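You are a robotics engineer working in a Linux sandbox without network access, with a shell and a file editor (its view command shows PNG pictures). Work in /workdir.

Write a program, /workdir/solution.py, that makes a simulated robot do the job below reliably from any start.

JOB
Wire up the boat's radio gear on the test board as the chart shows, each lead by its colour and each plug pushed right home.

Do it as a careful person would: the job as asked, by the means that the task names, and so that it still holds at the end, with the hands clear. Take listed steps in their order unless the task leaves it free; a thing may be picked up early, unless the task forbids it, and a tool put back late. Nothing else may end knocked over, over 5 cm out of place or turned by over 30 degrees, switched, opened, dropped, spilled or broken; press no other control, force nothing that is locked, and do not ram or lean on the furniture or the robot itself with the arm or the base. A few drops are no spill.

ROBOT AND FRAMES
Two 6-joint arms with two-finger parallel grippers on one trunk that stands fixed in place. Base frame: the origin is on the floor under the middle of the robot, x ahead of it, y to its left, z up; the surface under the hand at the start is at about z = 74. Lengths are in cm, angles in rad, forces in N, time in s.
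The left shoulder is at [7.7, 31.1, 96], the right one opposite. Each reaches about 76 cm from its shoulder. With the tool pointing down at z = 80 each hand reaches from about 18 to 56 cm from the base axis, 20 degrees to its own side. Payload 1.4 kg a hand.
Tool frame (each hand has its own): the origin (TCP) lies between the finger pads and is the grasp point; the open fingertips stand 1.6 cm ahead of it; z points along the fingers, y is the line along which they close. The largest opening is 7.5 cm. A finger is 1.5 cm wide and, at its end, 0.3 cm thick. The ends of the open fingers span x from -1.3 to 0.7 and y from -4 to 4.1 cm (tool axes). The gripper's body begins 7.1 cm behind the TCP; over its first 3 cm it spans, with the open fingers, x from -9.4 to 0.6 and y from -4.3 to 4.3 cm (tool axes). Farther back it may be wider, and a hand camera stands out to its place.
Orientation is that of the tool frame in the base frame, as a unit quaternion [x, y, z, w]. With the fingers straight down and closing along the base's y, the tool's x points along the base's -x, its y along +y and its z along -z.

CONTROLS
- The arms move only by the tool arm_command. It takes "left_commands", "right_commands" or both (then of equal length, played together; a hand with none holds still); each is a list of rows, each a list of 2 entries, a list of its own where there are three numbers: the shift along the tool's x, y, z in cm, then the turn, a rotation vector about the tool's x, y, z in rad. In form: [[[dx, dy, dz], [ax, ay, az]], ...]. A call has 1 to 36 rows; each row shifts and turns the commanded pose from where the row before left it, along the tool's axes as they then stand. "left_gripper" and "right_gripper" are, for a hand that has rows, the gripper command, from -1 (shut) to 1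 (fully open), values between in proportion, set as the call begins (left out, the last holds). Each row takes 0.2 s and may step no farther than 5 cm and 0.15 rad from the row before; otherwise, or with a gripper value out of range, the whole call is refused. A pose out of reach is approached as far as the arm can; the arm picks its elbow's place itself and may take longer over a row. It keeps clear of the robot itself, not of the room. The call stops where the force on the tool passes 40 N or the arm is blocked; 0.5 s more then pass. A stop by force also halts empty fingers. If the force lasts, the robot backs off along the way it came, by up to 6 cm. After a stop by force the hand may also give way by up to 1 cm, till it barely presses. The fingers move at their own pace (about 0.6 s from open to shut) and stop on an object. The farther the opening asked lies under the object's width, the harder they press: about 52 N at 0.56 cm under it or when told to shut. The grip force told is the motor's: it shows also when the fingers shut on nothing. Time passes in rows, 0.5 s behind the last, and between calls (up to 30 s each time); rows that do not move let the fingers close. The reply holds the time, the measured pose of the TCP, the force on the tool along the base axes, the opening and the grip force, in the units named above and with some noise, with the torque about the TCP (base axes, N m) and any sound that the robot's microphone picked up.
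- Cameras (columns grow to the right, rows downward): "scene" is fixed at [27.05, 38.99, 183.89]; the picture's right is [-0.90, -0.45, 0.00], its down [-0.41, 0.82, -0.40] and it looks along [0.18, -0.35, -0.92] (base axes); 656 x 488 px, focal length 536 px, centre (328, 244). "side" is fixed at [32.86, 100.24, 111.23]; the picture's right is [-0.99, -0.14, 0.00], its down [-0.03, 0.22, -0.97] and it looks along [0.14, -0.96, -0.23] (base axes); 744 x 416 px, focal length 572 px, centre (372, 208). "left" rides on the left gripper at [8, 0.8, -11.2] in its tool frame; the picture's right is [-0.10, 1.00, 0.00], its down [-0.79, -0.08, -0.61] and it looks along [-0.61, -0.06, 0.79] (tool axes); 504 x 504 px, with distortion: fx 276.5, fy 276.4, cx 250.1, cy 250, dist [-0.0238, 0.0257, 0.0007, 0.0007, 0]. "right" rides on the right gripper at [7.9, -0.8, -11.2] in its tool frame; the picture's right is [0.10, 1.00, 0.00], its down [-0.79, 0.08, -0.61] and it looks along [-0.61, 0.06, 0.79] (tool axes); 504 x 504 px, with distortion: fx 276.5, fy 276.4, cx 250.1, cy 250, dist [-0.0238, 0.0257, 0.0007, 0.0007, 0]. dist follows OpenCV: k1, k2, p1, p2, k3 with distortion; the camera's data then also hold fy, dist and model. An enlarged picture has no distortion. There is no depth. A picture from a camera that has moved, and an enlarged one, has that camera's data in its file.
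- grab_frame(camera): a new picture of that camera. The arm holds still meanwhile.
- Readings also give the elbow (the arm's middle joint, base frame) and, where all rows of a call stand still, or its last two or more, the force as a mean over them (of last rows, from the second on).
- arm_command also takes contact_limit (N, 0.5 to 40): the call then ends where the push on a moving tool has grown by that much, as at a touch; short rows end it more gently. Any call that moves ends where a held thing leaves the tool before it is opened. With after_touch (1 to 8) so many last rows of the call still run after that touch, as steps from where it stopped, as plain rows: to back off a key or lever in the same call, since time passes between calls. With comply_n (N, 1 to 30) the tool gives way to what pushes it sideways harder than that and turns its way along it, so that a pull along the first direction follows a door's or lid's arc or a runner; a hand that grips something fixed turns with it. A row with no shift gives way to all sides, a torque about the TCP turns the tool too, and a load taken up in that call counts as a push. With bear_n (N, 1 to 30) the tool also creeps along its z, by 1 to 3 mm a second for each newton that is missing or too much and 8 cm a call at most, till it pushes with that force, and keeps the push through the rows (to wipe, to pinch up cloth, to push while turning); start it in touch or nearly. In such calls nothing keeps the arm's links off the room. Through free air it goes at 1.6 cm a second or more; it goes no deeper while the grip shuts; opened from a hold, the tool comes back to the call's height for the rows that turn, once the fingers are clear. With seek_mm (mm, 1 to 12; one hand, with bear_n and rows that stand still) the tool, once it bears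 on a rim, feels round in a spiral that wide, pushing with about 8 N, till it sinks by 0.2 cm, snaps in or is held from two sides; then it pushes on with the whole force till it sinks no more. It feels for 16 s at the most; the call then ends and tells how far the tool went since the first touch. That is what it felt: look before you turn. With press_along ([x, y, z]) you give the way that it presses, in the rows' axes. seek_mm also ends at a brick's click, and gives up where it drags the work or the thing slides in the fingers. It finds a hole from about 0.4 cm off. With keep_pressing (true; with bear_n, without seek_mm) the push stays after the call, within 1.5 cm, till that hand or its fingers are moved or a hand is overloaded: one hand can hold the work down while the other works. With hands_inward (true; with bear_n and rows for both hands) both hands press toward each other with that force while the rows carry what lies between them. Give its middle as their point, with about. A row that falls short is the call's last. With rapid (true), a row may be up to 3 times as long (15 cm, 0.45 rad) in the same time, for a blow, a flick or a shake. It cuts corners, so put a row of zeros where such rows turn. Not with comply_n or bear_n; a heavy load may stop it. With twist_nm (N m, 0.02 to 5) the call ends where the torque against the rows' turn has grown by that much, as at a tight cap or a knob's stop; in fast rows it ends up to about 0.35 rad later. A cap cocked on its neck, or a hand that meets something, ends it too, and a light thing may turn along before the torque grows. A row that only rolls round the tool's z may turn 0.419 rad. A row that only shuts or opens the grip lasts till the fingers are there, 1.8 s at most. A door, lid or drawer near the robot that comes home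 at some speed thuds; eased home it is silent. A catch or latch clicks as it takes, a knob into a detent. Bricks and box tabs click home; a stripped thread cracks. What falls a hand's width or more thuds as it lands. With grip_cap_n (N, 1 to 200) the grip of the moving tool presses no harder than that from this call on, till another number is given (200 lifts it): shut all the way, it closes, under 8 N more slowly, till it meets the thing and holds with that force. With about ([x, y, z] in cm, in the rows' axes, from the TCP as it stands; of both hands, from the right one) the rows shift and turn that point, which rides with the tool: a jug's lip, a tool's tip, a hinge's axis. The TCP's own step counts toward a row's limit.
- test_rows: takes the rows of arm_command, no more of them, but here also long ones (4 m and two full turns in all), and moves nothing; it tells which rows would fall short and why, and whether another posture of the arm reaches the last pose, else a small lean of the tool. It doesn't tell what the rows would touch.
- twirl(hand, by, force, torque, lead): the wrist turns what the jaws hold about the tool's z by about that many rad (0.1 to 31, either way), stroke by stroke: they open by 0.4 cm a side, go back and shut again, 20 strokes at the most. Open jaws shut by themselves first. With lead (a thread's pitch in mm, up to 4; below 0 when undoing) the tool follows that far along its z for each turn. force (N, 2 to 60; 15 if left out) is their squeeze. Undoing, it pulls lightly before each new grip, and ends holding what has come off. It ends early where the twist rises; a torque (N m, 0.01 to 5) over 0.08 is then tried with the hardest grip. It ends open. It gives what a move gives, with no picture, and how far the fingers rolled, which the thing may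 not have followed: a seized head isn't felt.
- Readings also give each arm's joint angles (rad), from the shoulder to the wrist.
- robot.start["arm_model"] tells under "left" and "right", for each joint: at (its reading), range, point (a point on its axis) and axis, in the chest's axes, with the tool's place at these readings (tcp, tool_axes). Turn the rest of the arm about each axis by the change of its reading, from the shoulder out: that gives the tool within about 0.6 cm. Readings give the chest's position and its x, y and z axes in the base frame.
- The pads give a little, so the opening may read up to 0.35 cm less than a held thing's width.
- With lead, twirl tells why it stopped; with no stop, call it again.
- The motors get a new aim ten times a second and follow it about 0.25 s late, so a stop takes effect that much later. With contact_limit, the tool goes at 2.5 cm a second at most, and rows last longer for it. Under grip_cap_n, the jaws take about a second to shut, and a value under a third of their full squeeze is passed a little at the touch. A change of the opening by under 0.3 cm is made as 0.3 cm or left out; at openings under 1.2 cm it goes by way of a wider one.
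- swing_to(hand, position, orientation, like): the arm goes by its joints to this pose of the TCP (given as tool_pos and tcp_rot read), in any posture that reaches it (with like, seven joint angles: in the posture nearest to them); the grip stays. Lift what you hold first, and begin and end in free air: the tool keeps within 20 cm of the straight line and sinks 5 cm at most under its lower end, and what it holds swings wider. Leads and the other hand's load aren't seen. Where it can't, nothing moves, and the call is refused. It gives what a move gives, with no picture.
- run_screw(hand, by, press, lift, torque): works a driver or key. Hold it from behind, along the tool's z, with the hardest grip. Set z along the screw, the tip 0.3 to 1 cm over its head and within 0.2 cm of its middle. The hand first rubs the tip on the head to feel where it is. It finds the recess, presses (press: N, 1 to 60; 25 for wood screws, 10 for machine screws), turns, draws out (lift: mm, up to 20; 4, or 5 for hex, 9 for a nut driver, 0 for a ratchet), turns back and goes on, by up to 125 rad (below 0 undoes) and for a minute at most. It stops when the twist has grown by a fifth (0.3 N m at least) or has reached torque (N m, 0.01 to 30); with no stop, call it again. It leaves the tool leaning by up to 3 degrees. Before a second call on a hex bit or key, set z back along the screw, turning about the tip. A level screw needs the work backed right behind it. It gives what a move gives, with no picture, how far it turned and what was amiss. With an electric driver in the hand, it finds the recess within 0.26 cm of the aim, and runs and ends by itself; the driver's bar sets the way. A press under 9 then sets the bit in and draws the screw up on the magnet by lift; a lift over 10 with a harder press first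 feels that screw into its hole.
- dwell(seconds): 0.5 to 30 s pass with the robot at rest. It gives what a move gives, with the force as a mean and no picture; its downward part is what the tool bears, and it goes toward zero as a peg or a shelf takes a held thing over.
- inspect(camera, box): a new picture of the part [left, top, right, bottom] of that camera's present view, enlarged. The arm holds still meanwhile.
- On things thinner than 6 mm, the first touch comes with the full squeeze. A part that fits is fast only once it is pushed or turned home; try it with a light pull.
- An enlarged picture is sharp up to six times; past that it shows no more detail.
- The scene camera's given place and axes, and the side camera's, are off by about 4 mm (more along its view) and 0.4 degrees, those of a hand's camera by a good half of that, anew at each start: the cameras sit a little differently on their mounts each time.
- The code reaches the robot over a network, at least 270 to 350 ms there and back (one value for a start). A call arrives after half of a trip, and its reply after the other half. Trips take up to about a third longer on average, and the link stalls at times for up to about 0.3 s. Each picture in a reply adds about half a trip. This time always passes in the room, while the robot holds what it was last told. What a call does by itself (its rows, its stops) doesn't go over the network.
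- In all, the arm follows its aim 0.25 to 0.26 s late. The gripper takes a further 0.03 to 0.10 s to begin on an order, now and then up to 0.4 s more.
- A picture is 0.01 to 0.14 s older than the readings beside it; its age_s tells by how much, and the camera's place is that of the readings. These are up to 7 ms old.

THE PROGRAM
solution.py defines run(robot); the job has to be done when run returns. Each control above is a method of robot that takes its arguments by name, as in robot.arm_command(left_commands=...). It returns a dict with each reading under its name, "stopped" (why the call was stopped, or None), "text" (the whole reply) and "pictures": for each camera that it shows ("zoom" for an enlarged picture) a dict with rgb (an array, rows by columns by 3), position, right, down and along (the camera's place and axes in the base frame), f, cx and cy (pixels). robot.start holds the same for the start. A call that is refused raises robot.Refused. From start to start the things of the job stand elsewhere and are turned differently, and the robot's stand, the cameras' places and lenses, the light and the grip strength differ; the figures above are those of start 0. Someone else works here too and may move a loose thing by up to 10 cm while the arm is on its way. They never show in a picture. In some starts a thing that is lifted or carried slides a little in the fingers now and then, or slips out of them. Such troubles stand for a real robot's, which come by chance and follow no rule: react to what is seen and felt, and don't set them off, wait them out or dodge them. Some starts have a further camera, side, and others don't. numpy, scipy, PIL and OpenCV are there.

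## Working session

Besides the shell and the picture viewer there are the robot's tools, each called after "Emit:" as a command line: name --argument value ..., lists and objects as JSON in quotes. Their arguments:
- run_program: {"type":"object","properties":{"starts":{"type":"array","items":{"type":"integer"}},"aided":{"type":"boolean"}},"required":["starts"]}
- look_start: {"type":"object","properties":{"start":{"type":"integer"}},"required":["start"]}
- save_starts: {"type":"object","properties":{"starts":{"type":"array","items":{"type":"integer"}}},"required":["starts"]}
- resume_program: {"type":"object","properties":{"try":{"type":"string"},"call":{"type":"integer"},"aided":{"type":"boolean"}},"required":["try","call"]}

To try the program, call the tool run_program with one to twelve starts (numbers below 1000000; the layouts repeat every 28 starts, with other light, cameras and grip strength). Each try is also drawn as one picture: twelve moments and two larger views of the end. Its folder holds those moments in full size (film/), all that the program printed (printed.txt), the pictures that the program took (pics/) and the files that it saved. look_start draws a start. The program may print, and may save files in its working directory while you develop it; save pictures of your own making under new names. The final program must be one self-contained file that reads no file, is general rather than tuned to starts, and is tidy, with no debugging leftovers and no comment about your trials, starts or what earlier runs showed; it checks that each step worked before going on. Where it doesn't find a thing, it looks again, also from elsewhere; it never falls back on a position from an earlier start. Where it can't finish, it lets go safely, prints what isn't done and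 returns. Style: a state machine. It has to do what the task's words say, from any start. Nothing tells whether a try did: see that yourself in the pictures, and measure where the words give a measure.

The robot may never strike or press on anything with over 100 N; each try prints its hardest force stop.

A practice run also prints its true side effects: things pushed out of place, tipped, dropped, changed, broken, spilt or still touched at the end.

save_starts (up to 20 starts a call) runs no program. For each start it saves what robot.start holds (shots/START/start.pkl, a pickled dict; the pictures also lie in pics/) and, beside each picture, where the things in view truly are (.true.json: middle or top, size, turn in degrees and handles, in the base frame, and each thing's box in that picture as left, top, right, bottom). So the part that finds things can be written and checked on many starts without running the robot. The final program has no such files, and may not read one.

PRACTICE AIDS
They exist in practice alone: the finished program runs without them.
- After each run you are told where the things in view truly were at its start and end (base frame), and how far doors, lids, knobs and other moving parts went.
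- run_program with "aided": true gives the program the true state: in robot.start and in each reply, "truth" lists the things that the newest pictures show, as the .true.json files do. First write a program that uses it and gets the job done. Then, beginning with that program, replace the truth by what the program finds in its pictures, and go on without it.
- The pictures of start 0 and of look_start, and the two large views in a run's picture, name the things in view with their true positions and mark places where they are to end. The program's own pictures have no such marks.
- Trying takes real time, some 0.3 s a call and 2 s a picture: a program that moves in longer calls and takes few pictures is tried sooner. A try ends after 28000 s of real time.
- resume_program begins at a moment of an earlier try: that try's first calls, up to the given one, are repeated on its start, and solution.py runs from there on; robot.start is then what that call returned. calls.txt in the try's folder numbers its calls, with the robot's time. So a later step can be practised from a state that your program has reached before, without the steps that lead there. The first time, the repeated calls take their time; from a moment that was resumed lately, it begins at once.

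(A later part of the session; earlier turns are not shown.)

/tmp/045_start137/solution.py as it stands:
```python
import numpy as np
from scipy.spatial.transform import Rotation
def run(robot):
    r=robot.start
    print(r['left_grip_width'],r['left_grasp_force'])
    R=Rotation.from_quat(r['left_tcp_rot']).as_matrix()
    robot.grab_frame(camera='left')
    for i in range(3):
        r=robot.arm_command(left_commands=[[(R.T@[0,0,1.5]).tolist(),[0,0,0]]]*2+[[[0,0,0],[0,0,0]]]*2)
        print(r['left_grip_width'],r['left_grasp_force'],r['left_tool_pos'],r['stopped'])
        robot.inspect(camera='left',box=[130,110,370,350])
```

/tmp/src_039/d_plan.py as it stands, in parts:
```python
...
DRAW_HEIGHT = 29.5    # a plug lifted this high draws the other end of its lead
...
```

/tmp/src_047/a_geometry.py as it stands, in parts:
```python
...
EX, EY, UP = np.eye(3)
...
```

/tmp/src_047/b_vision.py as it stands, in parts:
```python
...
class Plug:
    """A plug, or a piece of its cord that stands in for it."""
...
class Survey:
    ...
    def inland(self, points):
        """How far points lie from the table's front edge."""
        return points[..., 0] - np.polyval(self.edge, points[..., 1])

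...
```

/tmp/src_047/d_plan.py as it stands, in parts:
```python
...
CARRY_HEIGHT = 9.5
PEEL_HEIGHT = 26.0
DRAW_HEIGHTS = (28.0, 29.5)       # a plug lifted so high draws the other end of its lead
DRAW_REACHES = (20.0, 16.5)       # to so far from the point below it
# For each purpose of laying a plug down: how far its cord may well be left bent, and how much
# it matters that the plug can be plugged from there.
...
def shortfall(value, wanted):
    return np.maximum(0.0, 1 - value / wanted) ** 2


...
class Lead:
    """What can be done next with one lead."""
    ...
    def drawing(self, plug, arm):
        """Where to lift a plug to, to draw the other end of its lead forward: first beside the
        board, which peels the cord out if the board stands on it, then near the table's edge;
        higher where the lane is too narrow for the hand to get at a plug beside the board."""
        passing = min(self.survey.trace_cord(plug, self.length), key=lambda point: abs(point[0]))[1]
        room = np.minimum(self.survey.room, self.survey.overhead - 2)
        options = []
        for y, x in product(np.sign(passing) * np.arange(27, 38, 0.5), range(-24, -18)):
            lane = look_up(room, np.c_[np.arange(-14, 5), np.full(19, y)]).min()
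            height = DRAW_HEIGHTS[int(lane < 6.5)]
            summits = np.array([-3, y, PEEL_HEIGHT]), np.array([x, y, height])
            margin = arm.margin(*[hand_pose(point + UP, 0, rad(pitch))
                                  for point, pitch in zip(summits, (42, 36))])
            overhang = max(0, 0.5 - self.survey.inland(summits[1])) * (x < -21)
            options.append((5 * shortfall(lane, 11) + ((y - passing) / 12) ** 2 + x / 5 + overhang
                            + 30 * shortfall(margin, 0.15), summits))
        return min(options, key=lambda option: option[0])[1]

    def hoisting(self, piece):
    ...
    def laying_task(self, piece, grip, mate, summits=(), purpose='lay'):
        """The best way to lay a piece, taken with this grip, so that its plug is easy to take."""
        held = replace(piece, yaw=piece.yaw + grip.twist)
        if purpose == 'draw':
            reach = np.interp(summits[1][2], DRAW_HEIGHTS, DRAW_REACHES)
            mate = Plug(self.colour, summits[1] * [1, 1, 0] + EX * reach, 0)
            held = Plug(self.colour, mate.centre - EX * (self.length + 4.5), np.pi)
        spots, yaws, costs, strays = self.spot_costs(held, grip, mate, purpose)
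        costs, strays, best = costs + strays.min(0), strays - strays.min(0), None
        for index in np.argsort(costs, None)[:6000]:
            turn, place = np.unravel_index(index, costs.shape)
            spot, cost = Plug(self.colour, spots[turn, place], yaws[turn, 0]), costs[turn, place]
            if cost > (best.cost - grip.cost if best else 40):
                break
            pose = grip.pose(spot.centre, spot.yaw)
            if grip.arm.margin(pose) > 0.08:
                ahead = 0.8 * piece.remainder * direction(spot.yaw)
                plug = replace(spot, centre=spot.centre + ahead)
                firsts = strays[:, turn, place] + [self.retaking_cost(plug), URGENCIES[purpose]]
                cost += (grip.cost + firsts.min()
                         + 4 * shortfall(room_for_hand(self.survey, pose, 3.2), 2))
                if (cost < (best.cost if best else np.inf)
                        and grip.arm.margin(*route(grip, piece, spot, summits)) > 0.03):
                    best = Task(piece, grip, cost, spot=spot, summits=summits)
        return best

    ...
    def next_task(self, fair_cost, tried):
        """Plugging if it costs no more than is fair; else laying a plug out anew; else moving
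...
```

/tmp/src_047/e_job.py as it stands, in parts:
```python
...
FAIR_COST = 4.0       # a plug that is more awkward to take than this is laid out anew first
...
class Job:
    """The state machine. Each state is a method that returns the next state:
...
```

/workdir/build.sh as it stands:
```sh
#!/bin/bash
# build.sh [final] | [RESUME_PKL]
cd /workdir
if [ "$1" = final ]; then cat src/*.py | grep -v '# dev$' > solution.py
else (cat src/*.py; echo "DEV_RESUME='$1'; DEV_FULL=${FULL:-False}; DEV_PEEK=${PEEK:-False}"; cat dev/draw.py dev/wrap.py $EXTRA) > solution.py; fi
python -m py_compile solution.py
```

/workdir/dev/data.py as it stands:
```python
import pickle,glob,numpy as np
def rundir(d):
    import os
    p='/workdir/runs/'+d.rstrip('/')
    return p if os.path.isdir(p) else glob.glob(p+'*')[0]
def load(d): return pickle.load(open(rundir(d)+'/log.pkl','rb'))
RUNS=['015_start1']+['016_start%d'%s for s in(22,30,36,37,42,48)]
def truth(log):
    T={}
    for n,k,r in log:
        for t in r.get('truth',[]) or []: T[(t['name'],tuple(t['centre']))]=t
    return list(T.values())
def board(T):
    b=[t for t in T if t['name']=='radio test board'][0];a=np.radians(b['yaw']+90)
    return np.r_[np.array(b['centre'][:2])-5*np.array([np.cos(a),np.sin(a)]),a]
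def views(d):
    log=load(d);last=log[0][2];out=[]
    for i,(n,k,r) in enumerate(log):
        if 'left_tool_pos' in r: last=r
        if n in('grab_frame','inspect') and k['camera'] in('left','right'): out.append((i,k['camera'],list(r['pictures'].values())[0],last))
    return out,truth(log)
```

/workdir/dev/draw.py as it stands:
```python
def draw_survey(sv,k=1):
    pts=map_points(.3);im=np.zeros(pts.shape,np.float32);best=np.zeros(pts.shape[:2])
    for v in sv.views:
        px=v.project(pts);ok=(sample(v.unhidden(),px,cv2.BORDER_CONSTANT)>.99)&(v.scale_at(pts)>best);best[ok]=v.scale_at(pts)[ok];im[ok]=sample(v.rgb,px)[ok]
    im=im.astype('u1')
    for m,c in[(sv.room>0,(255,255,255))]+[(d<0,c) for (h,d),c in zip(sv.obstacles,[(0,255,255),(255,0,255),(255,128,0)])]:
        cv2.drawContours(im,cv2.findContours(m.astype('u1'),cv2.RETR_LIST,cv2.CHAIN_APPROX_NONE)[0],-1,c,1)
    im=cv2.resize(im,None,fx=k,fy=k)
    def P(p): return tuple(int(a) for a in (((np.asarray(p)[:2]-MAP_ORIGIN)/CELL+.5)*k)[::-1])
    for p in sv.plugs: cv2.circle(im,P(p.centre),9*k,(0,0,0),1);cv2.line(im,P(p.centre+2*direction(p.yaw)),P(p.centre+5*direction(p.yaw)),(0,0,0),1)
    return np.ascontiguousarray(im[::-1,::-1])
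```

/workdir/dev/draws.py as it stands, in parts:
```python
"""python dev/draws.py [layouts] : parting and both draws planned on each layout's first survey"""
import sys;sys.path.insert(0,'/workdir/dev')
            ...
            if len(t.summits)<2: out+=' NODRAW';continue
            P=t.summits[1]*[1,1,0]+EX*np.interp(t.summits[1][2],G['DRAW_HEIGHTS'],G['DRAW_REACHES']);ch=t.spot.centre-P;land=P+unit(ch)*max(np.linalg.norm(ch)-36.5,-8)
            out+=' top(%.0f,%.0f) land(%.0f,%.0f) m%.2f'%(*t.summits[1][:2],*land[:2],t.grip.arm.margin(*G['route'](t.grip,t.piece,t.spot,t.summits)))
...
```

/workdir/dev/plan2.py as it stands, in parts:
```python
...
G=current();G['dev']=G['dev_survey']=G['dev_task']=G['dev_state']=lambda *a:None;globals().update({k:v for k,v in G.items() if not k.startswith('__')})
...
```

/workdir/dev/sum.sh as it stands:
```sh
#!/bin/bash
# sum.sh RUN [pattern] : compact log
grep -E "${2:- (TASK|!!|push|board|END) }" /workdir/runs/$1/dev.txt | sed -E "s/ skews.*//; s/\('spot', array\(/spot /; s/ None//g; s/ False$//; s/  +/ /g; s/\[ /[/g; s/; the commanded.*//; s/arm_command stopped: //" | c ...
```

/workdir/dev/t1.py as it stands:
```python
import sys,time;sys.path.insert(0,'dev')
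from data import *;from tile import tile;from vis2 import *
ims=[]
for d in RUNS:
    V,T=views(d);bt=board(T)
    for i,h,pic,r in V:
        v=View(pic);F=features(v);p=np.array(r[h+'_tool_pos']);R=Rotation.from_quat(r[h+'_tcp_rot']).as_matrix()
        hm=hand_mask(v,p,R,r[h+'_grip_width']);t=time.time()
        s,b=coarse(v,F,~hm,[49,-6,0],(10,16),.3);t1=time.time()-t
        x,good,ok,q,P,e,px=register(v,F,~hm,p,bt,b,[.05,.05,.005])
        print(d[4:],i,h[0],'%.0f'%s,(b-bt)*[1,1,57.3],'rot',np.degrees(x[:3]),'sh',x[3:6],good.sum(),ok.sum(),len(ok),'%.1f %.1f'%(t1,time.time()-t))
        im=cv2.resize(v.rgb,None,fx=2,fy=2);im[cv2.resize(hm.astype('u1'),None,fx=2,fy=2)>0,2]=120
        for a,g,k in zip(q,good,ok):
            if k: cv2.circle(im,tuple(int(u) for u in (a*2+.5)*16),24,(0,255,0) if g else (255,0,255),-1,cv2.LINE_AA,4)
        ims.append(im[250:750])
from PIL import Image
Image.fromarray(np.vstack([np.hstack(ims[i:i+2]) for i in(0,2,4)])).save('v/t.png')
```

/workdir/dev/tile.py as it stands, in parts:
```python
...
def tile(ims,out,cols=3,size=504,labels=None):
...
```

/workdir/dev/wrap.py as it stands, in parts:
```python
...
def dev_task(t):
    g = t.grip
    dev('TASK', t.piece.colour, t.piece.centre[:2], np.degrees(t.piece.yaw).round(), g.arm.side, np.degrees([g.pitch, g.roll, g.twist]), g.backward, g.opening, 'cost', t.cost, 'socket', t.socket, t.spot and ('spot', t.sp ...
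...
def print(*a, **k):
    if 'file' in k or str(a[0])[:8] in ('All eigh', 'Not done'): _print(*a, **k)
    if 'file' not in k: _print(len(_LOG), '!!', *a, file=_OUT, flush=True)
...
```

```bash
cd /workdir; cat dev/mm.py | head -30; bash dev/sum.sh 047_start172 ' (TASK|!!|END|STOPPED|heard|plugs) ' | cut -c1-190; grep -n -E '^(34[0-9]|35[0-9]|36[0-9]|37[0-5]) (tow|laid|shut|hover|down)' runs/047_start172/dev.txt | cut -c1-120
```

```text
"""python dev/mm.py RUN:idx,idx ... -> v/m.png"""
import sys,numpy as np
from PIL import Image,ImageDraw
I=[]
for a in sys.argv[1:]:
    r,ks=a.split(':')
    for k in ks.split(','):
        im=Image.open('/workdir/runs/%s/map%02d.png'%(r,int(k))).crop((20,40,520,270));ImageDraw.Draw(im).text((2,2),r[-3:]+' '+k,fill=(255,255,0));I.append(np.array(im))
c=min(3,len(I))
while len(I)%c: I.append(I[0]*0)
Image.fromarray(np.vstack([np.hstack(I[i:i+c]) for i in range(0,len(I),c)])).save('/workdir/v/m.png')
5 plugs b(-11.2,-17.2,-90|1.22) b(-9.4,19.4,84|1.28) y(-16.8,-26.2,-90|1.30) y(-16.0,14.8,90|1.28) g(-11.8,30.6,-180|1.22) r(-11.8,-25.6,-180|1.23) se
5 TASK yellow [-16.8 -26.2] -90.00 right [20. 0. 0.] False 3.20 cost 4.43 socket spot [-15.8, -38.6]), -84) ()
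26 plugs b(-11.4,-17.0,-90|1.23) b(-9.4,19.0,84|1.19) y(-14.8,-39.0,-84|1.30) y(-16.4,2.4,90|1.30) g(-11.4,30.4,-180|1.18) r(-12.2,-25.6,-180|1.20) se
26 TASK blue [-9.4 19. ] 84.00 right [35. 0. 0.] False 3.20 cost 0.87 socket 5.80 ()
54 heard snap
63 plugs b(-10.4,-18.2,-54|1.25) y(-14.0,-38.6,-84|1.30) y(-16.2,2.4,90|1.29) g(-11.2,30.6,174|1.20) r(-11.6,-25.8,-180|1.21) seated [5.8]
63 TASK green [-11.2 30.6] 174.00 left [20. 0. 0.] True 3.20 cost 5.36 socket spot [-11.6, -3.6]), -168) [[-3.0, 31.0, 26.0], [-23.0, 31.0, 30.0]]
96 plugs b(-10.4,-18.2,-54|1.25) y(-14.2,-38.4,-84|1.30) y(-16.2,2.0,90|1.30) g(-13.6,26.0,108|1.28) g(-10.6,-3.8,-162|1.25) r(-11.8,-25.6,-180|1.23) 
96 TASK green [-13.6 26. ] 108.00 right [20. -7. 0.] False 3.20 cost 6.05 socket spot [-10.2, 27.2]), 60) ()
121 plugs b(-10.6,-18.2,-54|1.23) y(-14.4,-38.6,-84|1.30) y(-16.2,2.4,90|1.30) g(-10.6,27.2,72|1.28) g(-11.2,-4.0,-150|1.30) r(-12.0,-25.6,-180|1.21) 
121 TASK green [-10.6 27.2] 72.00 left [35. 0. -12.] False 3.20 cost 0.77 socket 23.20 ()
147 heard snap
156 plugs b(-10.8,-18.0,-54|1.22) y(-14.6,-38.6,-84|1.30) y(-16.2,2.2,90|1.29) g(-13.4,-2.6,-78|1.28) r(-12.2,-25.6,-180|1.20) seated [5.8, 23.2]
156 TASK green [-13.4 -2.6] -78.00 left [35. 0. 0.] False 3.20 cost 1.80 socket 17.00 ()
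189 heard snap
198 plugs b(-10.6,-18.2,-54|1.25) y(-14.6,-38.2,-84|1.30) y(-16.2,2.2,90|1.30) r(-12.0,-25.6,174|1.24) seated [5.8, 23.2, 17.0]
198 TASK blue [-10.6 -18.2] -54.00 left [42. -7. 0.] False 3.20 cost 2.60 socket 12.00 ()
223 heard snap
232 plugs y(-14.6,-38.6,-84|1.30) y(-16.2,2.8,90|1.30) r(-12.0,-25.6,174|1.20) seated [5.8, 23.2, 17.0, 12.0]
232 TASK yellow [-16.2 2.8] 90.00 right [35. 0. 0.] False 3.20 cost 0.19 socket 0.80 ()
255 heard snap
264 plugs y(-15.2,-32.8,-84|1.30) r(-11.8,-25.6,174|1.25) seated [5.8, 23.2, 17.0, 12.0, 0.8]
264 TASK yellow [-15.2 -32.8] -84.00 right [35. 0. 0.] False 3.20 cost 0.00 socket -22.65 ()
288 !! push_home: the board gives way
291 TASK yellow [-5.82 -22.68] 0.00 right [35. 0. 0.] False 3.20 cost 0 socket spot [-6. , -31.6]), -84) ()
309 plugs y(-8.0,-31.4,-84|1.28) r(-12.2,-25.4,174|1.26) seated [5.8, 23.2, 17.0, 12.0, 0.8]
309 TASK yellow [-8. -31.4] -84.00 right [35. 0. 0.] False 3.20 cost 0.00 socket -22.65 ()
334 heard snap
343 plugs r(-13.4,-25.0,174|1.21) seated [5.8, 23.2, 17.0, 12.0, 0.8, -22.65]
343 TASK red [-13.4 -25. ] 174.00 right [20. 0. 0.] True 3.20 cost 4.11 socket spot [-18.6, -3.6]), 96) [[-3.0, -36.0, 26.0], [-24.0, -36.0, 28.0]]
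357 heard pop
378 plugs r(-17.4,-38.6,-84|1.30) r(-15.8,-3.6,96|1.26) seated [5.8, 23.2, 17.0, 12.0, 0.8, -22.65]
378 TASK red [-15.8 -3.6] 96.00 right [35. 0. 0.] False 3.20 cost 1.49 socket -4.20 ()
404 heard snap
413 plugs r(-17.8,-28.2,-84|1.30) seated [5.8, 23.2, 17.0, 12.0, 0.8, -22.65, -4.2]
413 TASK red [-17.8 -28.2] -84.00 right [35. 0. 0.] False 3.20 cost 0.02 socket -13.05 ()
437 heard snap
446 plugs seated [5.8, 23.2, 17.0, 12.0, 0.8, -22.65, -4.2, -13.05]
450 !! All eight plugs are home.
450 END real 1599
420:348 hover 0.74 [-0.31 -0.35 -0.46] [0.52 1.5 ]
424:351 down [-0.09  0.03 -0.31] [0.4, 0.9, 7.1]
426:352 shut [-0.05  0.02 -0.32] 1.09
428:354 tow 1.64 [-13. -31.   7.] [2.7, 2.0, -4.0]
429:355 tow 2.28 [-12. -35.  11.] [2.3, 3.1, -4.2]
430:356 tow 2.48 [-10. -35.  14.] [5.1, 2.7, -6.1]
432:357 tow 1.65 [ -7. -36.  20.] [0.5, -1.1, -1.9]
433:358 tow 1.18 [ -3. -37.  26.] [-0.7, 0.4, -2.0]
434:359 tow 1.06 [ -9. -37.  28.] [2.9, -0.7, 1.0]
435:360 tow 1.07 [-15. -37.  28.] [2.0, -0.5, 1.6]
436:361 tow 1.24 [-22. -37.  29.] [2.2, -0.5, 0.9]
437:362 tow 0.67 [-24. -34.  30.] [1.9, -1.4, 1.2]
438:363 tow 0.40 [-25. -29.  29.] [0.6, -1.2, 1.9]
439:364 tow 0.24 [-24. -25.  28.] [0.7, -1.5, 0.5]
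440:365 tow 1.05 [-23. -21.  28.] [-0.9, -0.6, 1.2]
441:366 tow 0.51 [-23. -16.  25.] [-0.4, -0.6, 0.4]
442:367 tow 0.27 [-22. -13.  21.] [-0.9, -0.4, -0.6]
443:368 tow 1.24 [-22. -10.  18.] [-1.5, -2.1, -1.0]
444:369 tow 1.57 [-21.  -7.  13.] [-1.8, -0.5, 0.3]
445:370 tow 1.34 [-20.  -4.   8.] [-2.0, -0.5, 0.1]
446:371 laid [ 1.38  0.81 -0.18] 1.09 [0.0, 0.0, 1.6]
```

```bash
cd /workdir; ls runs/047_start172/map*.png | wc -l; python dev/mm.py 047_start172:0,8,10,11 047_start156:0,9; ls runs/047_start156/map*.png | wc -l; bash dev/sum.sh 047_start156 ' (TASK|!!|END|STOPPED|heard|plugs) ' | cut -c1-170 | tail -32
```

```text
14
20
133 heard snap
142 plugs b(-6.2,-14.2,-54|1.23) y(-11.2,-39.4,-84|1.30) y(-11.2,1.8,84|1.21) g(-6.8,-3.2,-78|1.28) r(-8.0,-30.2,-168|1.25) seated [12.0, 23.2]
142 TASK green [-6.8 -3.2] -78.00 left [35. 0. 0.] False 3.20 cost 0.03 socket 17.00 ()
167 heard snap
176 plugs b(-6.2,-14.2,-54|1.24) y(-11.2,-39.6,-84|1.30) y(-11.4,1.6,84|1.21) r(-8.0,-30.2,-168|1.25) seated [12.0, 23.2, 17.0]
176 TASK blue [-6.2 -14.2] -54.00 left [35. 0. 0.] False 3.20 cost 0.19 socket 5.80 ()
204 heard snap
213 plugs y(-11.2,-39.4,-84|1.30) y(-11.2,1.4,84|1.30) r(-8.0,-30.2,-168|1.25) seated [12.0, 23.2, 17.0, 5.8]
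213 TASK yellow [-11.2 1.4] 84.00 right [35. 0. 0.] False 3.20 cost 2.25 socket 0.80 ()
238 heard snap
247 plugs y(-12.4,-31.8,-78|1.30) r(-8.0,-30.2,-168|1.25) seated [12.0, 23.2, 17.0, 5.8, 0.8]
247 TASK yellow [-12.4 -31.8] -78.00 right [35. 0. 0.] False 3.20 cost 0.04 socket -22.65 ()
272 heard snap
281 plugs r(-7.8,-30.2,-168|1.26) seated [12.0, 23.2, 17.0, 5.8, 0.8, -22.65]
281 TASK red [-7.8 -30.2] -168.00 right [20. 0. 0.] True 3.20 cost 6.12 socket spot [-10.2, -13.4]), -96) [[-3.0, -28.0, 26.0], [-21.0, -28.0, 30.0]]
314 plugs r(-2.4,-24.2,-24|1.29) r(-5.6,-12.0,-78|1.28) seated [12.0, 23.2, 17.0, 5.8, 0.8, -22.65]
314 TASK red [-5.6 -12. ] -78.00 left [20. 0. 0.] False 3.20 cost 8.97 socket spot [-14.4, 27.2]), 72) ()
345 plugs r(-14.2,27.4,60|1.30) seated [12.0, 23.2, 17.0, 5.8, 0.8, -22.65]
345 TASK red [-14.2 27.4] 60.00 left [35. 0. 0.] False 3.20 cost 12.24 socket -4.20 ()
439 heard snap
448 plugs seated [12.0, 23.2, 17.0, 5.8, 0.8, -22.65, -4.2]
448 TASK red [-17.44 -5.99] -167.00 right [15. 0. -24.] False 3.20 cost 15.45 socket spot [-9.91, 1.29]), 96) [[-1.0, -4.0, 16.0]] 20.25
477 plugs r(-13.2,-3.0,-162|1.28) seated [12.0, 23.2, 17.0, 5.8, 0.8, -22.65, -4.2]
482 plugs r(-13.2,-3.0,-162|1.30) seated [12.0, 23.2, 17.0, 5.8, 0.8, -22.65, -4.2]
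487 plugs r(-13.0,-2.6,-156|1.30) seated [12.0, 23.2, 17.0, 5.8, 0.8, -22.65, -4.2]
492 plugs r(-13.2,-3.0,-168|1.29) seated [12.0, 23.2, 17.0, 5.8, 0.8, -22.65, -4.2]
497 plugs r(-13.2,-2.8,-162|1.29) seated [12.0, 23.2, 17.0, 5.8, 0.8, -22.65, -4.2]
502 plugs r(-12.8,-2.8,-162|1.29) seated [12.0, 23.2, 17.0, 5.8, 0.8, -22.65, -4.2]
507 plugs r(-12.8,-2.4,-156|1.30) seated [12.0, 23.2, 17.0, 5.8, 0.8, -22.65, -4.2]
512 plugs r(-13.2,-3.0,-168|1.28) seated [12.0, 23.2, 17.0, 5.8, 0.8, -22.65, -4.2]
516 !! Not done: red (1 not home)
516 END real 2030
```

View /workdir/v/m.png

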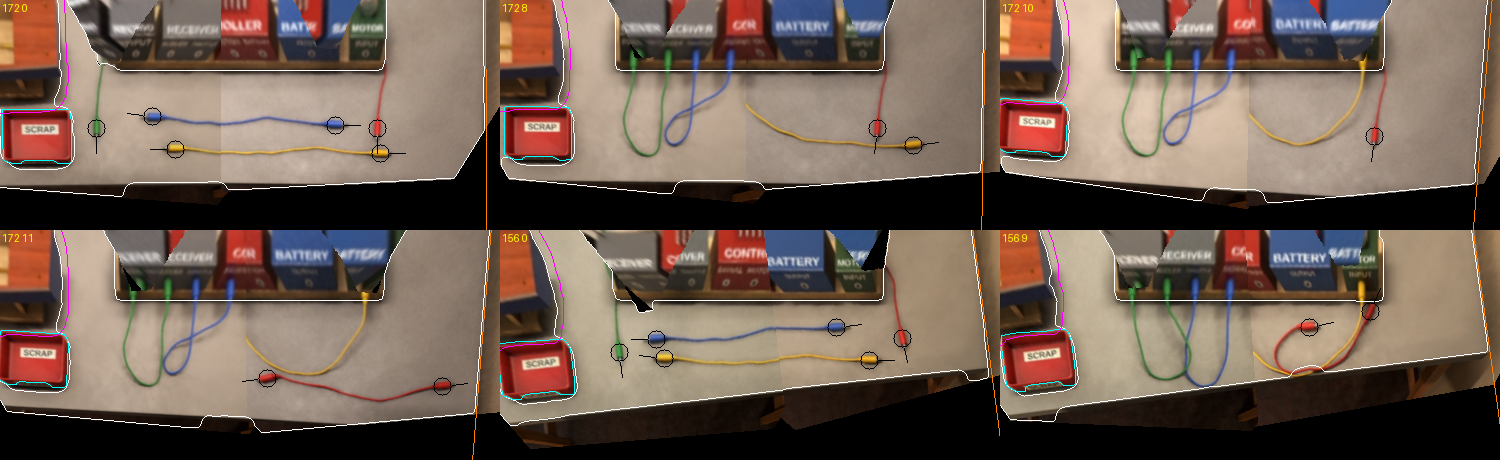

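```bash
cd /workdir; cat /tmp/t1.py; cat dev/tile.py; python - <<'E'
import pickle
L=pickle.load(open('/workdir/runs/047_start172/log.pkl','rb'))
for i in range(340,451):
    n,k,r=L[i]
    if r.get('pictures') : print(i,n,k.get('camera'),list(r['pictures']),end=' | ')
print()
print(L[357][2]['text'][-400:])
E
grep -h -i 'pop' runs/04[2347]*/dev.txt | wc -l; grep -l -i 'heard.*pop' runs/0*/dev.txt; tail -3 runs/047_start172/printed.txt | cut -c1-1500
```

```text
import sys,pickle;sys.path.insert(0,'/workdir/dev')
from tile import tile
ims=[];lab=[]
for a in sys.argv[1:]:
    run,cs=a.split(':');log=pickle.load(open('/workdir/runs/%s/log.pkl'%run,'rb'))
    for c in cs.split(','):
        for k,p in log[int(c)][2]['pictures'].items(): ims.append(p['rgb']);lab.append(run[-3:]+' '+c)
    del log
tile(ims,'/workdir/v/t.png',3 if len(ims)<=6 else 4,size=420,labels=lab)
import sys,pickle,numpy as np,cv2
from PIL import Image
def tile(ims,out,cols=3,size=504,labels=None):
    L=[]
    for i,im in enumerate(ims):
        im=np.ascontiguousarray(im)
        k=size/max(im.shape[:2]); im=cv2.resize(im,None,fx=k,fy=k,interpolation=cv2.INTER_AREA if k<1 else cv2.INTER_CUBIC)
        c=np.zeros((size,size,3),np.uint8);c[:im.shape[0],:im.shape[1]]=im[:size,:size]
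        if labels: cv2.putText(c,str(labels[i]),(4,18),0,.6,(255,255,0),2)
        L.append(c)
    while len(L)%cols: L.append(L[0]*0)
    Image.fromarray(np.vstack([np.hstack(L[i:i+cols]) for i in range(0,len(L),cols)])).save(out)
if __name__=='__main__':
    log=pickle.load(open(sys.argv[1]+'/log.pkl','rb'))
    sel=[int(x) for x in sys.argv[2:]]
    ims=[];lab=[]
    for i,(n,k,r) in enumerate(log):
        if i==0 or (sel and i not in sel): continue
        for c,p in r.get('pictures',{}).items(): ims.append(p['rgb']);lab.append(f'{i} {k.get("camera")}')
    tile(ims,'v/t.png',4 if len(ims)>6 else 3,labels=lab)
342 grab_frame left ['left'] | 343 grab_frame right ['right'] | 348 inspect right ['zoom'] | 377 grab_frame left ['left'] | 378 grab_frame right ['right'] | 383 inspect right ['zoom'] | 388 inspect right ['zoom'] | 390 grab_frame right ['right'] | 391 inspect right ['zoom'] | 396 inspect right ['zoom'] | 398 inspect right ['zoom'] | 412 grab_frame left ['left'] | 413 grab_frame right ['right'] | 418 inspect right ['zoom'] | 423 inspect right ['zoom'] | 425 grab_frame right ['right'] | 426 inspect right ['zoom'] | 431 inspect right ['zoom'] | 434 inspect right ['zoom'] | 445 grab_frame left ['left'] | 446 grab_frame right ['right'] | 
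_contact_force: [0.5, -1.1, -1.9]
right_ft_torque: [-0.06, -0.05, 0.0]
right_grip_width: 1.09
right_grasp_force: 58.9
right_joint angles: [-0.435, 0.25, 0.0, 1.721, 0.653, 1.382, -0.435]
right_elbow: [13.71, -33.61, 121.61]
right joints allow a turn about the tool's z of: [2.618, -1.571]
chest position: [-0.01, -0.03, 96.0]
chest axes: [[1.0, 0.0, 0.0], [0.0, 1.0, 0.0], [0.0, 0.0, 1.0]]
heard: pop
2
runs/021_start8/dev.txt
runs/028_start2/dev.txt
runs/028_start4/dev.txt
runs/046_start143/dev.txt
runs/047_start154/dev.txt
runs/047_start172/dev.txt
All eight plugs are home.
```

```bash
cd /workdir; python /tmp/t1.py 047_start172:343,378,390,425,431,446; for r in 021_start8 028_start2 028_start4 047_start154; do echo $r; grep -E -B3 -A0 'heard.*pop' runs/$r/dev.txt | cut -c1-130; done; ls runs/047_start172/film
```

```text
021_start8
372 == recover real 972 t 751.30
373 TASK red [-13.53 -16.15] -2.00 right [35.  0.  0.] False 3.20 cost 0 socket None ('spot', array([-8.8, -5. ]), 0) None False
373 == lay_down real 980 t 754.90
374 heard pop
028_start2
186 down [-0.13 -0.09 -1.57] [-0.5, -1.0, -0.2]
187 shut [-0.14 -0.1  -1.57] 0.27
188 == lay_down real 680 t 378.20
190 heard pop
028_start4
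120 down [-0.06  0.05 -0.42] [-1.8, -2.2, 14.8]
121 shut [-1.01 -0.26 -0.51] 0.22
122 == lay_down real 482 t 255.40
124 heard pop
047_start154
503 == recover real 1766 t 1028.00
505 TASK red [ -5.85 -24.24] -83.00 right [30.  0.  0.] True 2.40 cost 0 socket None ('spot', array([-5.96, -2.07]), -118) () None
505 == lay_down real 1772 t 1030.20
506 heard pop
00_0s.png
01_36s.png
02_61s.png
03_102s.png
04_161s.png
05_227s.png
06_282s.png
07_395s.png
08_547s.png
09_718s.png
10_796s.png
11_934s.png
```

View /workdir/v/t.png

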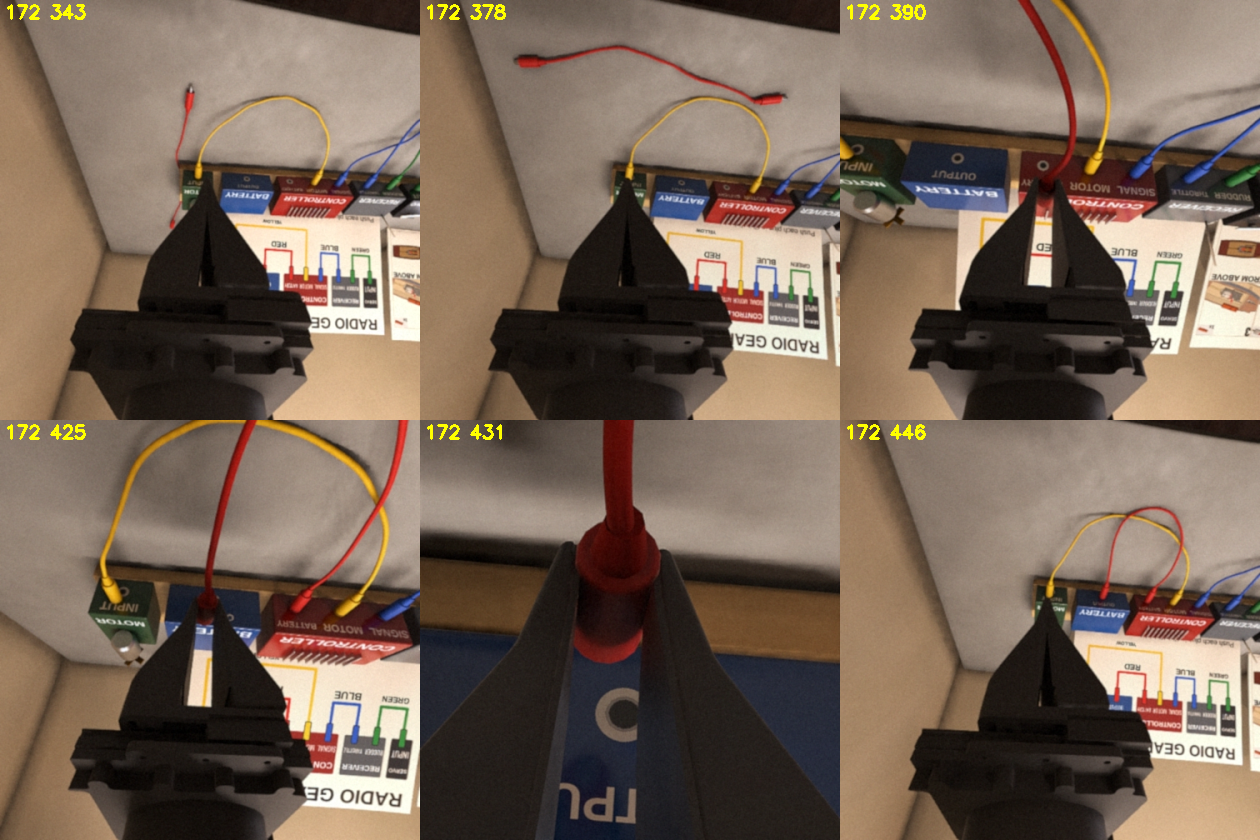

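```bash
cd /workdir; python - <<'E'
import pickle,numpy as np,cv2,sys
sys.path.insert(0,'dev')
from tile import tile
from PIL import Image
L=pickle.load(open('/workdir/runs/047_start172/log.pkl','rb'))
def pic(i): return list(L[i][2]['pictures'].values())[0]['rgb']
ims=[pic(343)[170:250,200:280],pic(378)[170:250,210:290],pic(425)[160:260,90:190]]
f=np.array(Image.open('runs/047_start172/film/11_934s.png').convert('RGB'));print(f.shape)
ims.append(f)
f=np.array(Image.open('runs/047_start172/film.png').convert('RGB'));print(f.shape)
h,w=f.shape[:2]
ims+= [f[h*3//5:,:w//2],f[h*3//5:,w//2:]]
tile(ims,'v/t.png',3,size=500)
E
```

```text
(400, 640, 3)
(1000, 1280, 3)
```

View /workdir/v/t.png

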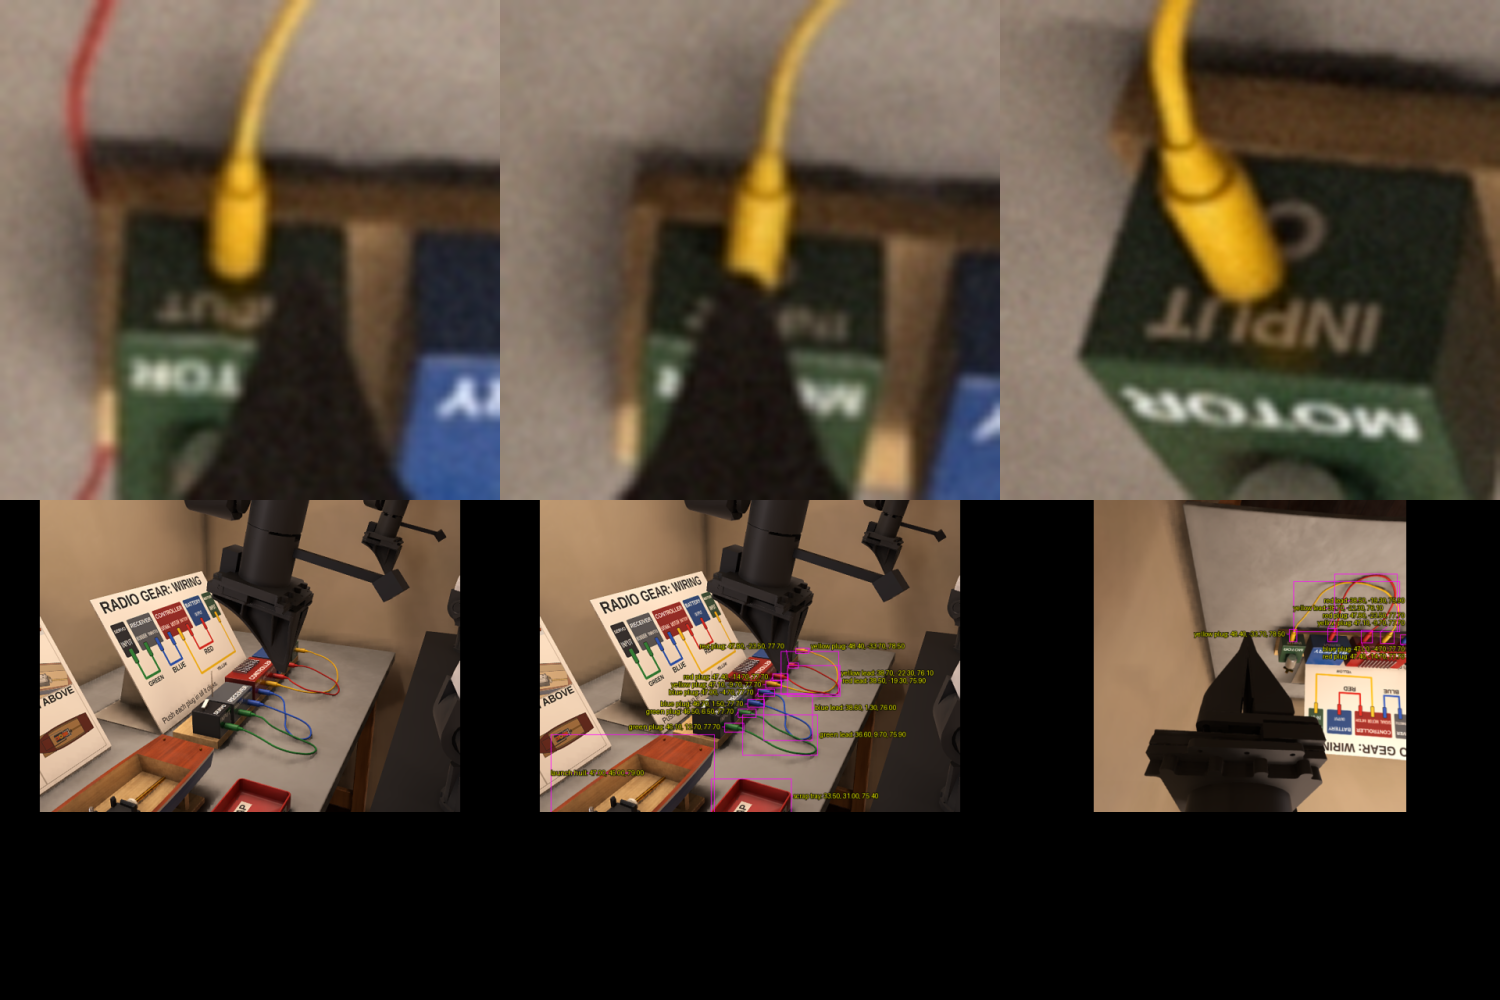

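```bash
cd /workdir; python - <<'E'
import re
def sub(f,a,b):
    s=open(f).read(); assert s.count(a)==1,(f,a,s.count(a)); open(f,'w').write(s.replace(a,b))
P='src/d_plan.py'
sub(P,'''PEEL_HEIGHT = 26.0
DRAW_HEIGHTS = (28.0, 29.5)       # a plug lifted so high draws the other end of its lead
DRAW_REACHES = (20.0, 16.5)       # to so far from the point below it
''','''DRAW_HEIGHT = 25.5    # a plug lifted so high draws the other end of its lead, still lying,
DRAW_REACH = 20.0     # to so far from the point below it
''')
sub(P,'''        board, which peels the cord out if the board stands on it, then near the table's edge;
        higher where the lane is too narrow for the hand to get at a plug beside the board."""''',
'''        board, which peels the cord out if the board stands on it, then back toward the robot;
        farther where the lane is too narrow for the hand to get at a plug beside the board."""''')
sub(P,'''range(-24, -18)):''','''range(-28, -18)):''')
sub(P,'''            height = DRAW_HEIGHTS[int(lane < 6.5)]
            summits = np.array([-3, y, PEEL_HEIGHT]), np.array([x, y, height])
''','''            summits = np.array([-3, y, DRAW_HEIGHT]), np.array([x, y, DRAW_HEIGHT])
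            landing = summits[1] + EX * DRAW_REACH
''')
sub(P,'''            overhang = max(0, 0.5 - self.survey.inland(summits[1])) * (x < -21)
            options.append((5 * shortfall(lane, 11) + ((y - passing) / 12) ** 2 + x / 5 + overhang
                            + 30 * shortfall(margin, 0.15), summits))''',
'''            options.append((5 * shortfall(lane, 11) + ((y - passing) / 12) ** 2
                            + abs(landing[0] + (7 if lane < 6.5 else 5)) / 5
                            + 8 * shortfall(self.survey.inland(landing), 13)
                            + 30 * shortfall(margin, 0.15), summits))''')
sub(P,'''            reach = np.interp(summits[1][2], DRAW_HEIGHTS, DRAW_REACHES)
            mate = Plug(self.colour, summits[1] * [1, 1, 0] + EX * reach, 0)''','''            mate = Plug(self.colour, summits[1] * [1, 1, 0] + EX * DRAW_REACH, 0)''')
sub('dev/draws.py',"EX*np.interp(t.summits[1][2],G['DRAW_HEIGHTS'],G['DRAW_REACHES'])","EX*G['DRAW_REACH']")
E
cat dev/plan2.py dev/plan3.py; ./build.sh; timeout 550 python dev/draws.py 2>&1 | cut -c1-200
```

```text
"""python dev/plan2.py RUN [call...] : look_over + choose with the CURRENT code on the recorded pictures of RUN"""
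import sys,time,types,glob,re,pickle,os;sys.path.insert(0,'/workdir/dev')
from replay import *
from data import *
G=current();G['dev']=G['dev_survey']=G['dev_task']=G['dev_state']=lambda *a:None;globals().update({k:v for k,v in G.items() if not k.startswith('__')})
class U(pickle.Unpickler):
    def persistent_load(s,n): return G[n]
def show(t):
    if not t: return None
    g=t.grip;return '%s %s %.0f %s %s back=%d op %.1f cost %.1f sock %s rem %.0f'%(t.piece.colour,t.piece.centre[:2],np.degrees(t.piece.yaw),g.arm.side,np.degrees([g.pitch,g.roll,g.twist]),g.backward,g.opening,t.cost,t.socket,t.piece.remainder)+(' spot %s %.0f summit %s'%(t.spot.centre[:2],np.degrees(t.spot.yaw),np.round(t.summits).tolist()) if t.spot else '')
P=lambda p:tuple(int(a) for a in (539-(p[1]-MAP_ORIGIN[1])/CELL,279-(p[0]-MAP_ORIGIN[0])/CELL))
def surveyed(run,call,log):
    job,st=U(open(f'{rundir(run)}/state{call}.pkl','rb')).load();n=[call]
    class R:
        Refused=KeyError
        def __getattr__(s,name):
            def f(**k):
                n[0]+=1;assert log[n[0]][0]==name,(n[0],name,log[n[0]][0]);return log[n[0]][2]
            return f
    job.rig.walls=[];job.rig.wall=-np.inf;job.tried=[];job.rig.robot=R();job.look_over();return job
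if __name__=='__main__':
    run=sys.argv[1];log=load(run);calls=[int(c) for c in sys.argv[2:]] or sorted(int(re.findall(r'(\d+).pkl',f)[0]) for f in glob.glob(rundir(run)+'/state*.pkl'))
    ims=[]
    for c in calls:
        try: job=surveyed(run,c,log)
        except (AssertionError,Setback) as e: print(c,'skip',e);continue
        t0=time.time();job.choose();t=job.task;print(c,show(t),'%.1fs'%(time.time()-t0),'wall %.1f'%job.rig.wall)
        im=draw_survey(job.survey)
        if t: cv2.circle(im,P(t.piece.centre),4,(255,255,255),-1)
        if t and t.spot: cv2.arrowedLine(im,P(t.spot.tail),P(t.spot.centre+2.5*direction(t.spot.yaw)),(255,255,255),2,tipLength=.3)
        for q in (t.summits if t else ()): cv2.circle(im,P(q),5,(255,0,255),-1)
        im=np.ascontiguousarray(im[40:260,20:520]);cv2.putText(im,str(c),(3,14),0,.5,(255,255,0));ims.append(im)
    k=min(3,len(ims))
    while len(ims)%k: ims.append(ims[0]*0)
    from PIL import Image
    Image.fromarray(np.vstack([np.hstack(ims[i:i+k]) for i in range(0,len(ims),k)])).save('/workdir/v/t.png')
"""python dev/plan3.py COLOUR[,COLOUR] RUN[:call]... : next task of given leads"""
import sys;sys.path.insert(0,'/workdir/dev')
from plan2 import *
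from plan2 import G
for a in sys.argv[2:]:
    run,c=(a.split(':')+[0])[:2];job=surveyed(run,int(c),load(run))
    for col in sys.argv[1].split(','):
        t=G['Lead'](job.survey,job.rig,col).next_task(4,[]);print(a,show(t))
        if t and t.spot: print('    margins',np.array([t.grip.arm.margin(p) for p in G['route'](t.grip,t.piece,t.spot,t.summits)]))
 0 (52,-3) | yrF (-6,-37,-96) c6.9 | glB (-10,-2,-144) c5.6 top(-26,34) land(-6,34) m0.03 | rrB (-17,-2,108) c4.5 top(-27,-34) land(-6,-37) m0.13 13s
 1 (54,-2) | yrF (-6,-36,-96) c7.7 | glB (-17,1,-144) c5.7 top(-27,31) land(-6,35) m0.07 | rrB (-7,1,96) c4.5 top(-26,-32) land(-6,-36) m0.14 4s
 2 (49,-16) | yrF (-19,-37,-96) c5.7 | grB (-14,-5,-84) c5.7 top(-27,29) land(-7,31) m0.21 | rrB (-7,-1,96) c4.1 top(-25,-36) land(-5,-37) m0.15 4s
 3 (50,-3) | yrF (-16,-36,-96) c7.1 | glB (-14,1,-132) c5.2 top(-27,32) land(-6,36) m0.27 | rrB (-13,-1,108) c4.7 top(-25,-35) land(-5,-36) m0.09 3s
 4 (49,-10) | yrF (-16,-39,-84) c4.4 | glB (-20,-2,-132) c5.5 top(-27,34) land(-8,32) m0.08 | rrB (-6,-2,96) c4.4 top(-25,-35) land(-5,-39) m0.11 12s
 5 (51,-5) | yrF (-6,-40,-84) c3.5 | glB (-17,-6,-132) c5.3 top(-27,30) land(-7,29) m0.19 | rrB (-19,-2,120) c4.2 top(-25,-36) land(-5,-36) m0.12 13s
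 6 (53,-15) | yrF (-6,-40,-96) c3.9 | glB (-17,3,168) c6.0 top(-27,33) land(-5,38) m0.16 | rrB (-9,-1,96) c4.1 top(-25,-36) land(-5,-37) m0.27 13s
 7 (46,-8) | yrF (-10,-37,-84) c6.0 | glB (-17,-1,-132) c5.2 top(-27,32) land(-7,34) m0.11 | rrB (-16,1,120) c4.8 top(-27,-30) land(-6,-35) m0.05 12s
 8 (48,-7) | yrF (-9,-41,-72) c2.7 | glB (-17,-4,-120) c4.7 top(-27,33) land(-7,32) m0.16 | rrB (-16,-18,-96) c5.8 top(-26,-30) land(-1,-37) m0.17 12s
 9 (49,-6) | yrF (-6,-39,-96) c4.7 | glB (-17,-1,-144) c4.6 top(-27,32) land(-6,34) m0.21 | rrB (-16,-2,108) c4.6 top(-25,-36) land(-5,-37) m0.13 13s
10 (49,-6) | yrF (-6,-40,-84) c2.3 | glB (-14,-5,-120) c5.8 top(-27,32) land(-7,31) m0.10 | rrB (-16,1,120) c5.1 top(-27,-33) land(-7,-35) m0.13 4s
11 (47,-6) | yrF (-6,-39,-84) c3.5 | glB (-12,-5,-120) c5.4 top(-27,32) land(-7,31) m0.16 | rrB (-14,1,120) c4.4 top(-27,-32) land(-6,-35) m0.09 4s
12 (47,-7) | yrF (-12,-40,-84) c3.5 | glB (-10,-4,-120) c5.4 top(-27,33) land(-7,33) m0.26 | rrB (-12,2,156) c6.0 top(-26,-32) land(-6,-34) m0.04 15s
13 (54,4) | yrF (-10,-40,-84) c3.6 | glB (-19,-5,-120) c4.7 top(-27,31) land(-7,30) m0.28 | rrB (-12,-5,120) c4.5 top(-27,-38) land(-6,-41) m0.24 4s
14 (52,-14) | yrF (-6,-43,-84) c0.9 | glB (-9,1,168) c6.0 top(-27,31) land(-7,37) m0.03 | rrB (-16,1,120) c4.4 top(-24,-30) land(-3,-34) m0.09 12s
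15 (49,2) | yrF (-6,-39,-84) c4.0 | glB (-13,-6,-108) c5.4 top(-27,32) land(-7,30) m0.09 | rrB (-16,-4,132) c4.2 top(-27,-37) land(-7,-39) m0.17 11s
16 (49,-1) | yrF (-10,-40,-84) c4.8 | glB (-9,-5,-108) c5.6 top(-27,31) land(-7,31) m0.12 | rrB (-16,3,132) c5.0 top(-25,-28) land(-4,-31) m0.10 3s
17 (47,-3) | yrF (-9,-41,-84) c1.7 | glB (-12,-5,-120) c4.8 top(-27,30) land(-7,31) m0.04 | rrB (-19,-4,120) c4.5 top(-27,-33) land(-5,-38) m0.09 11s
18 (49,-1) | yrF (-12,-41,-96) c4.5 | glB (-12,-6,-120) c5.2 top(-27,32) land(-7,30) m0.14 | rrB (-19,-4,120) c4.4 top(-25,-35) land(-4,-37) m0.14 12s
19 (50,-4) | yrF (-9,-41,-84) c2.7 | glB (-13,-4,-144) c6.4 top(-27,30) land(-7,32) m0.06 | rrB (-13,1,120) c4.3 top(-27,-32) land(-6,-35) m0.28 4s
20 (51,-14) | yrF (-14,-39,-96) c4.9 | glB (-16,1,-180) c5.9 top(-26,28) land(-4,35) m0.07 | rrB (-17,-15,60) c4.9 top(-25,-36) land(-1,-43) m0.12 14s
21 (46,-7) | yrF (-10,-40,-84) c4.1 | glB (-12,-4,-120) c5.0 top(-27,32) land(-7,33) m0.22 | rrB (-10,-4,156) c5.6 top(-27,-31) land(-6,-39) m0.03 13s
22 (52,-10) | yrF (-6,-41,-72) c1.0 | glB (-10,-6,168) c6.2 top(-27,32) land(-7,30) m0.08 | rrB (-14,3,120) c4.3 top(-26,-30) land(-5,-32) m0.16 14s
23 (49,-14) | yrF (-12,-39,-96) c4.7 | glB (-9,3,144) c7.3 top(-26,30) land(-5,37) m0.10 | rrB (-14,-1,96) c5.0 top(-27,-34) land(-7,-36) m0.13 15s
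24 (48,-3) | yrF (-14,-36,-96) c6.9 | glB (-13,-1,-132) c5.7 top(-25,35) land(-5,35) m0.13 | rrB (-13,-2,108) c5.3 top(-27,-34) land(-6,-38) m0.15 4s
25 (50,1) | yrF (-10,-39,-84) c5.3 | glB (-21,-2,-132) c4.6 top(-27,30) land(-7,31) m0.21 | rrB (-21,-8,120) c5.0 top(-25,-38) land(-4,-40) m0.19 4s
26 (47,-12) | yrF (-7,-39,-84) c4.4 | glB (-12,1,-180) c6.8 top(-27,34) land(-7,37) m0.08 | rrB (-12,2,108) c4.8 top(-27,-31) land(-7,-34) m0.12 4s
27 (50,-5) | yrF (-10,-41,-84) c3.0 | glB (-16,-8,-120) c4.9 top(-27,30) land(-8,28) m0.09 | rrB (-17,1,120) c4.5 top(-27,-32) land(-6,-34) m0.08 13s
```

```bash
cd /workdir; cat > dev/x_draw2.py <<'E'
def _choose(self):
    if self.rounds >= 2: return None
    self.rounds += 1
    self.task = Lead(self.survey, self.rig, ('red', 'green')[self.rounds - 1]).next_task(FAIR_COST, [])
    if not self.task: return self.choose
    dev_task(self.task)
    return self.hover
_choose.__name__ = 'choose'
Job.choose = _choose
E
EXTRA=dev/x_draw2.py ./build.sh
```

```text
(no output)
```

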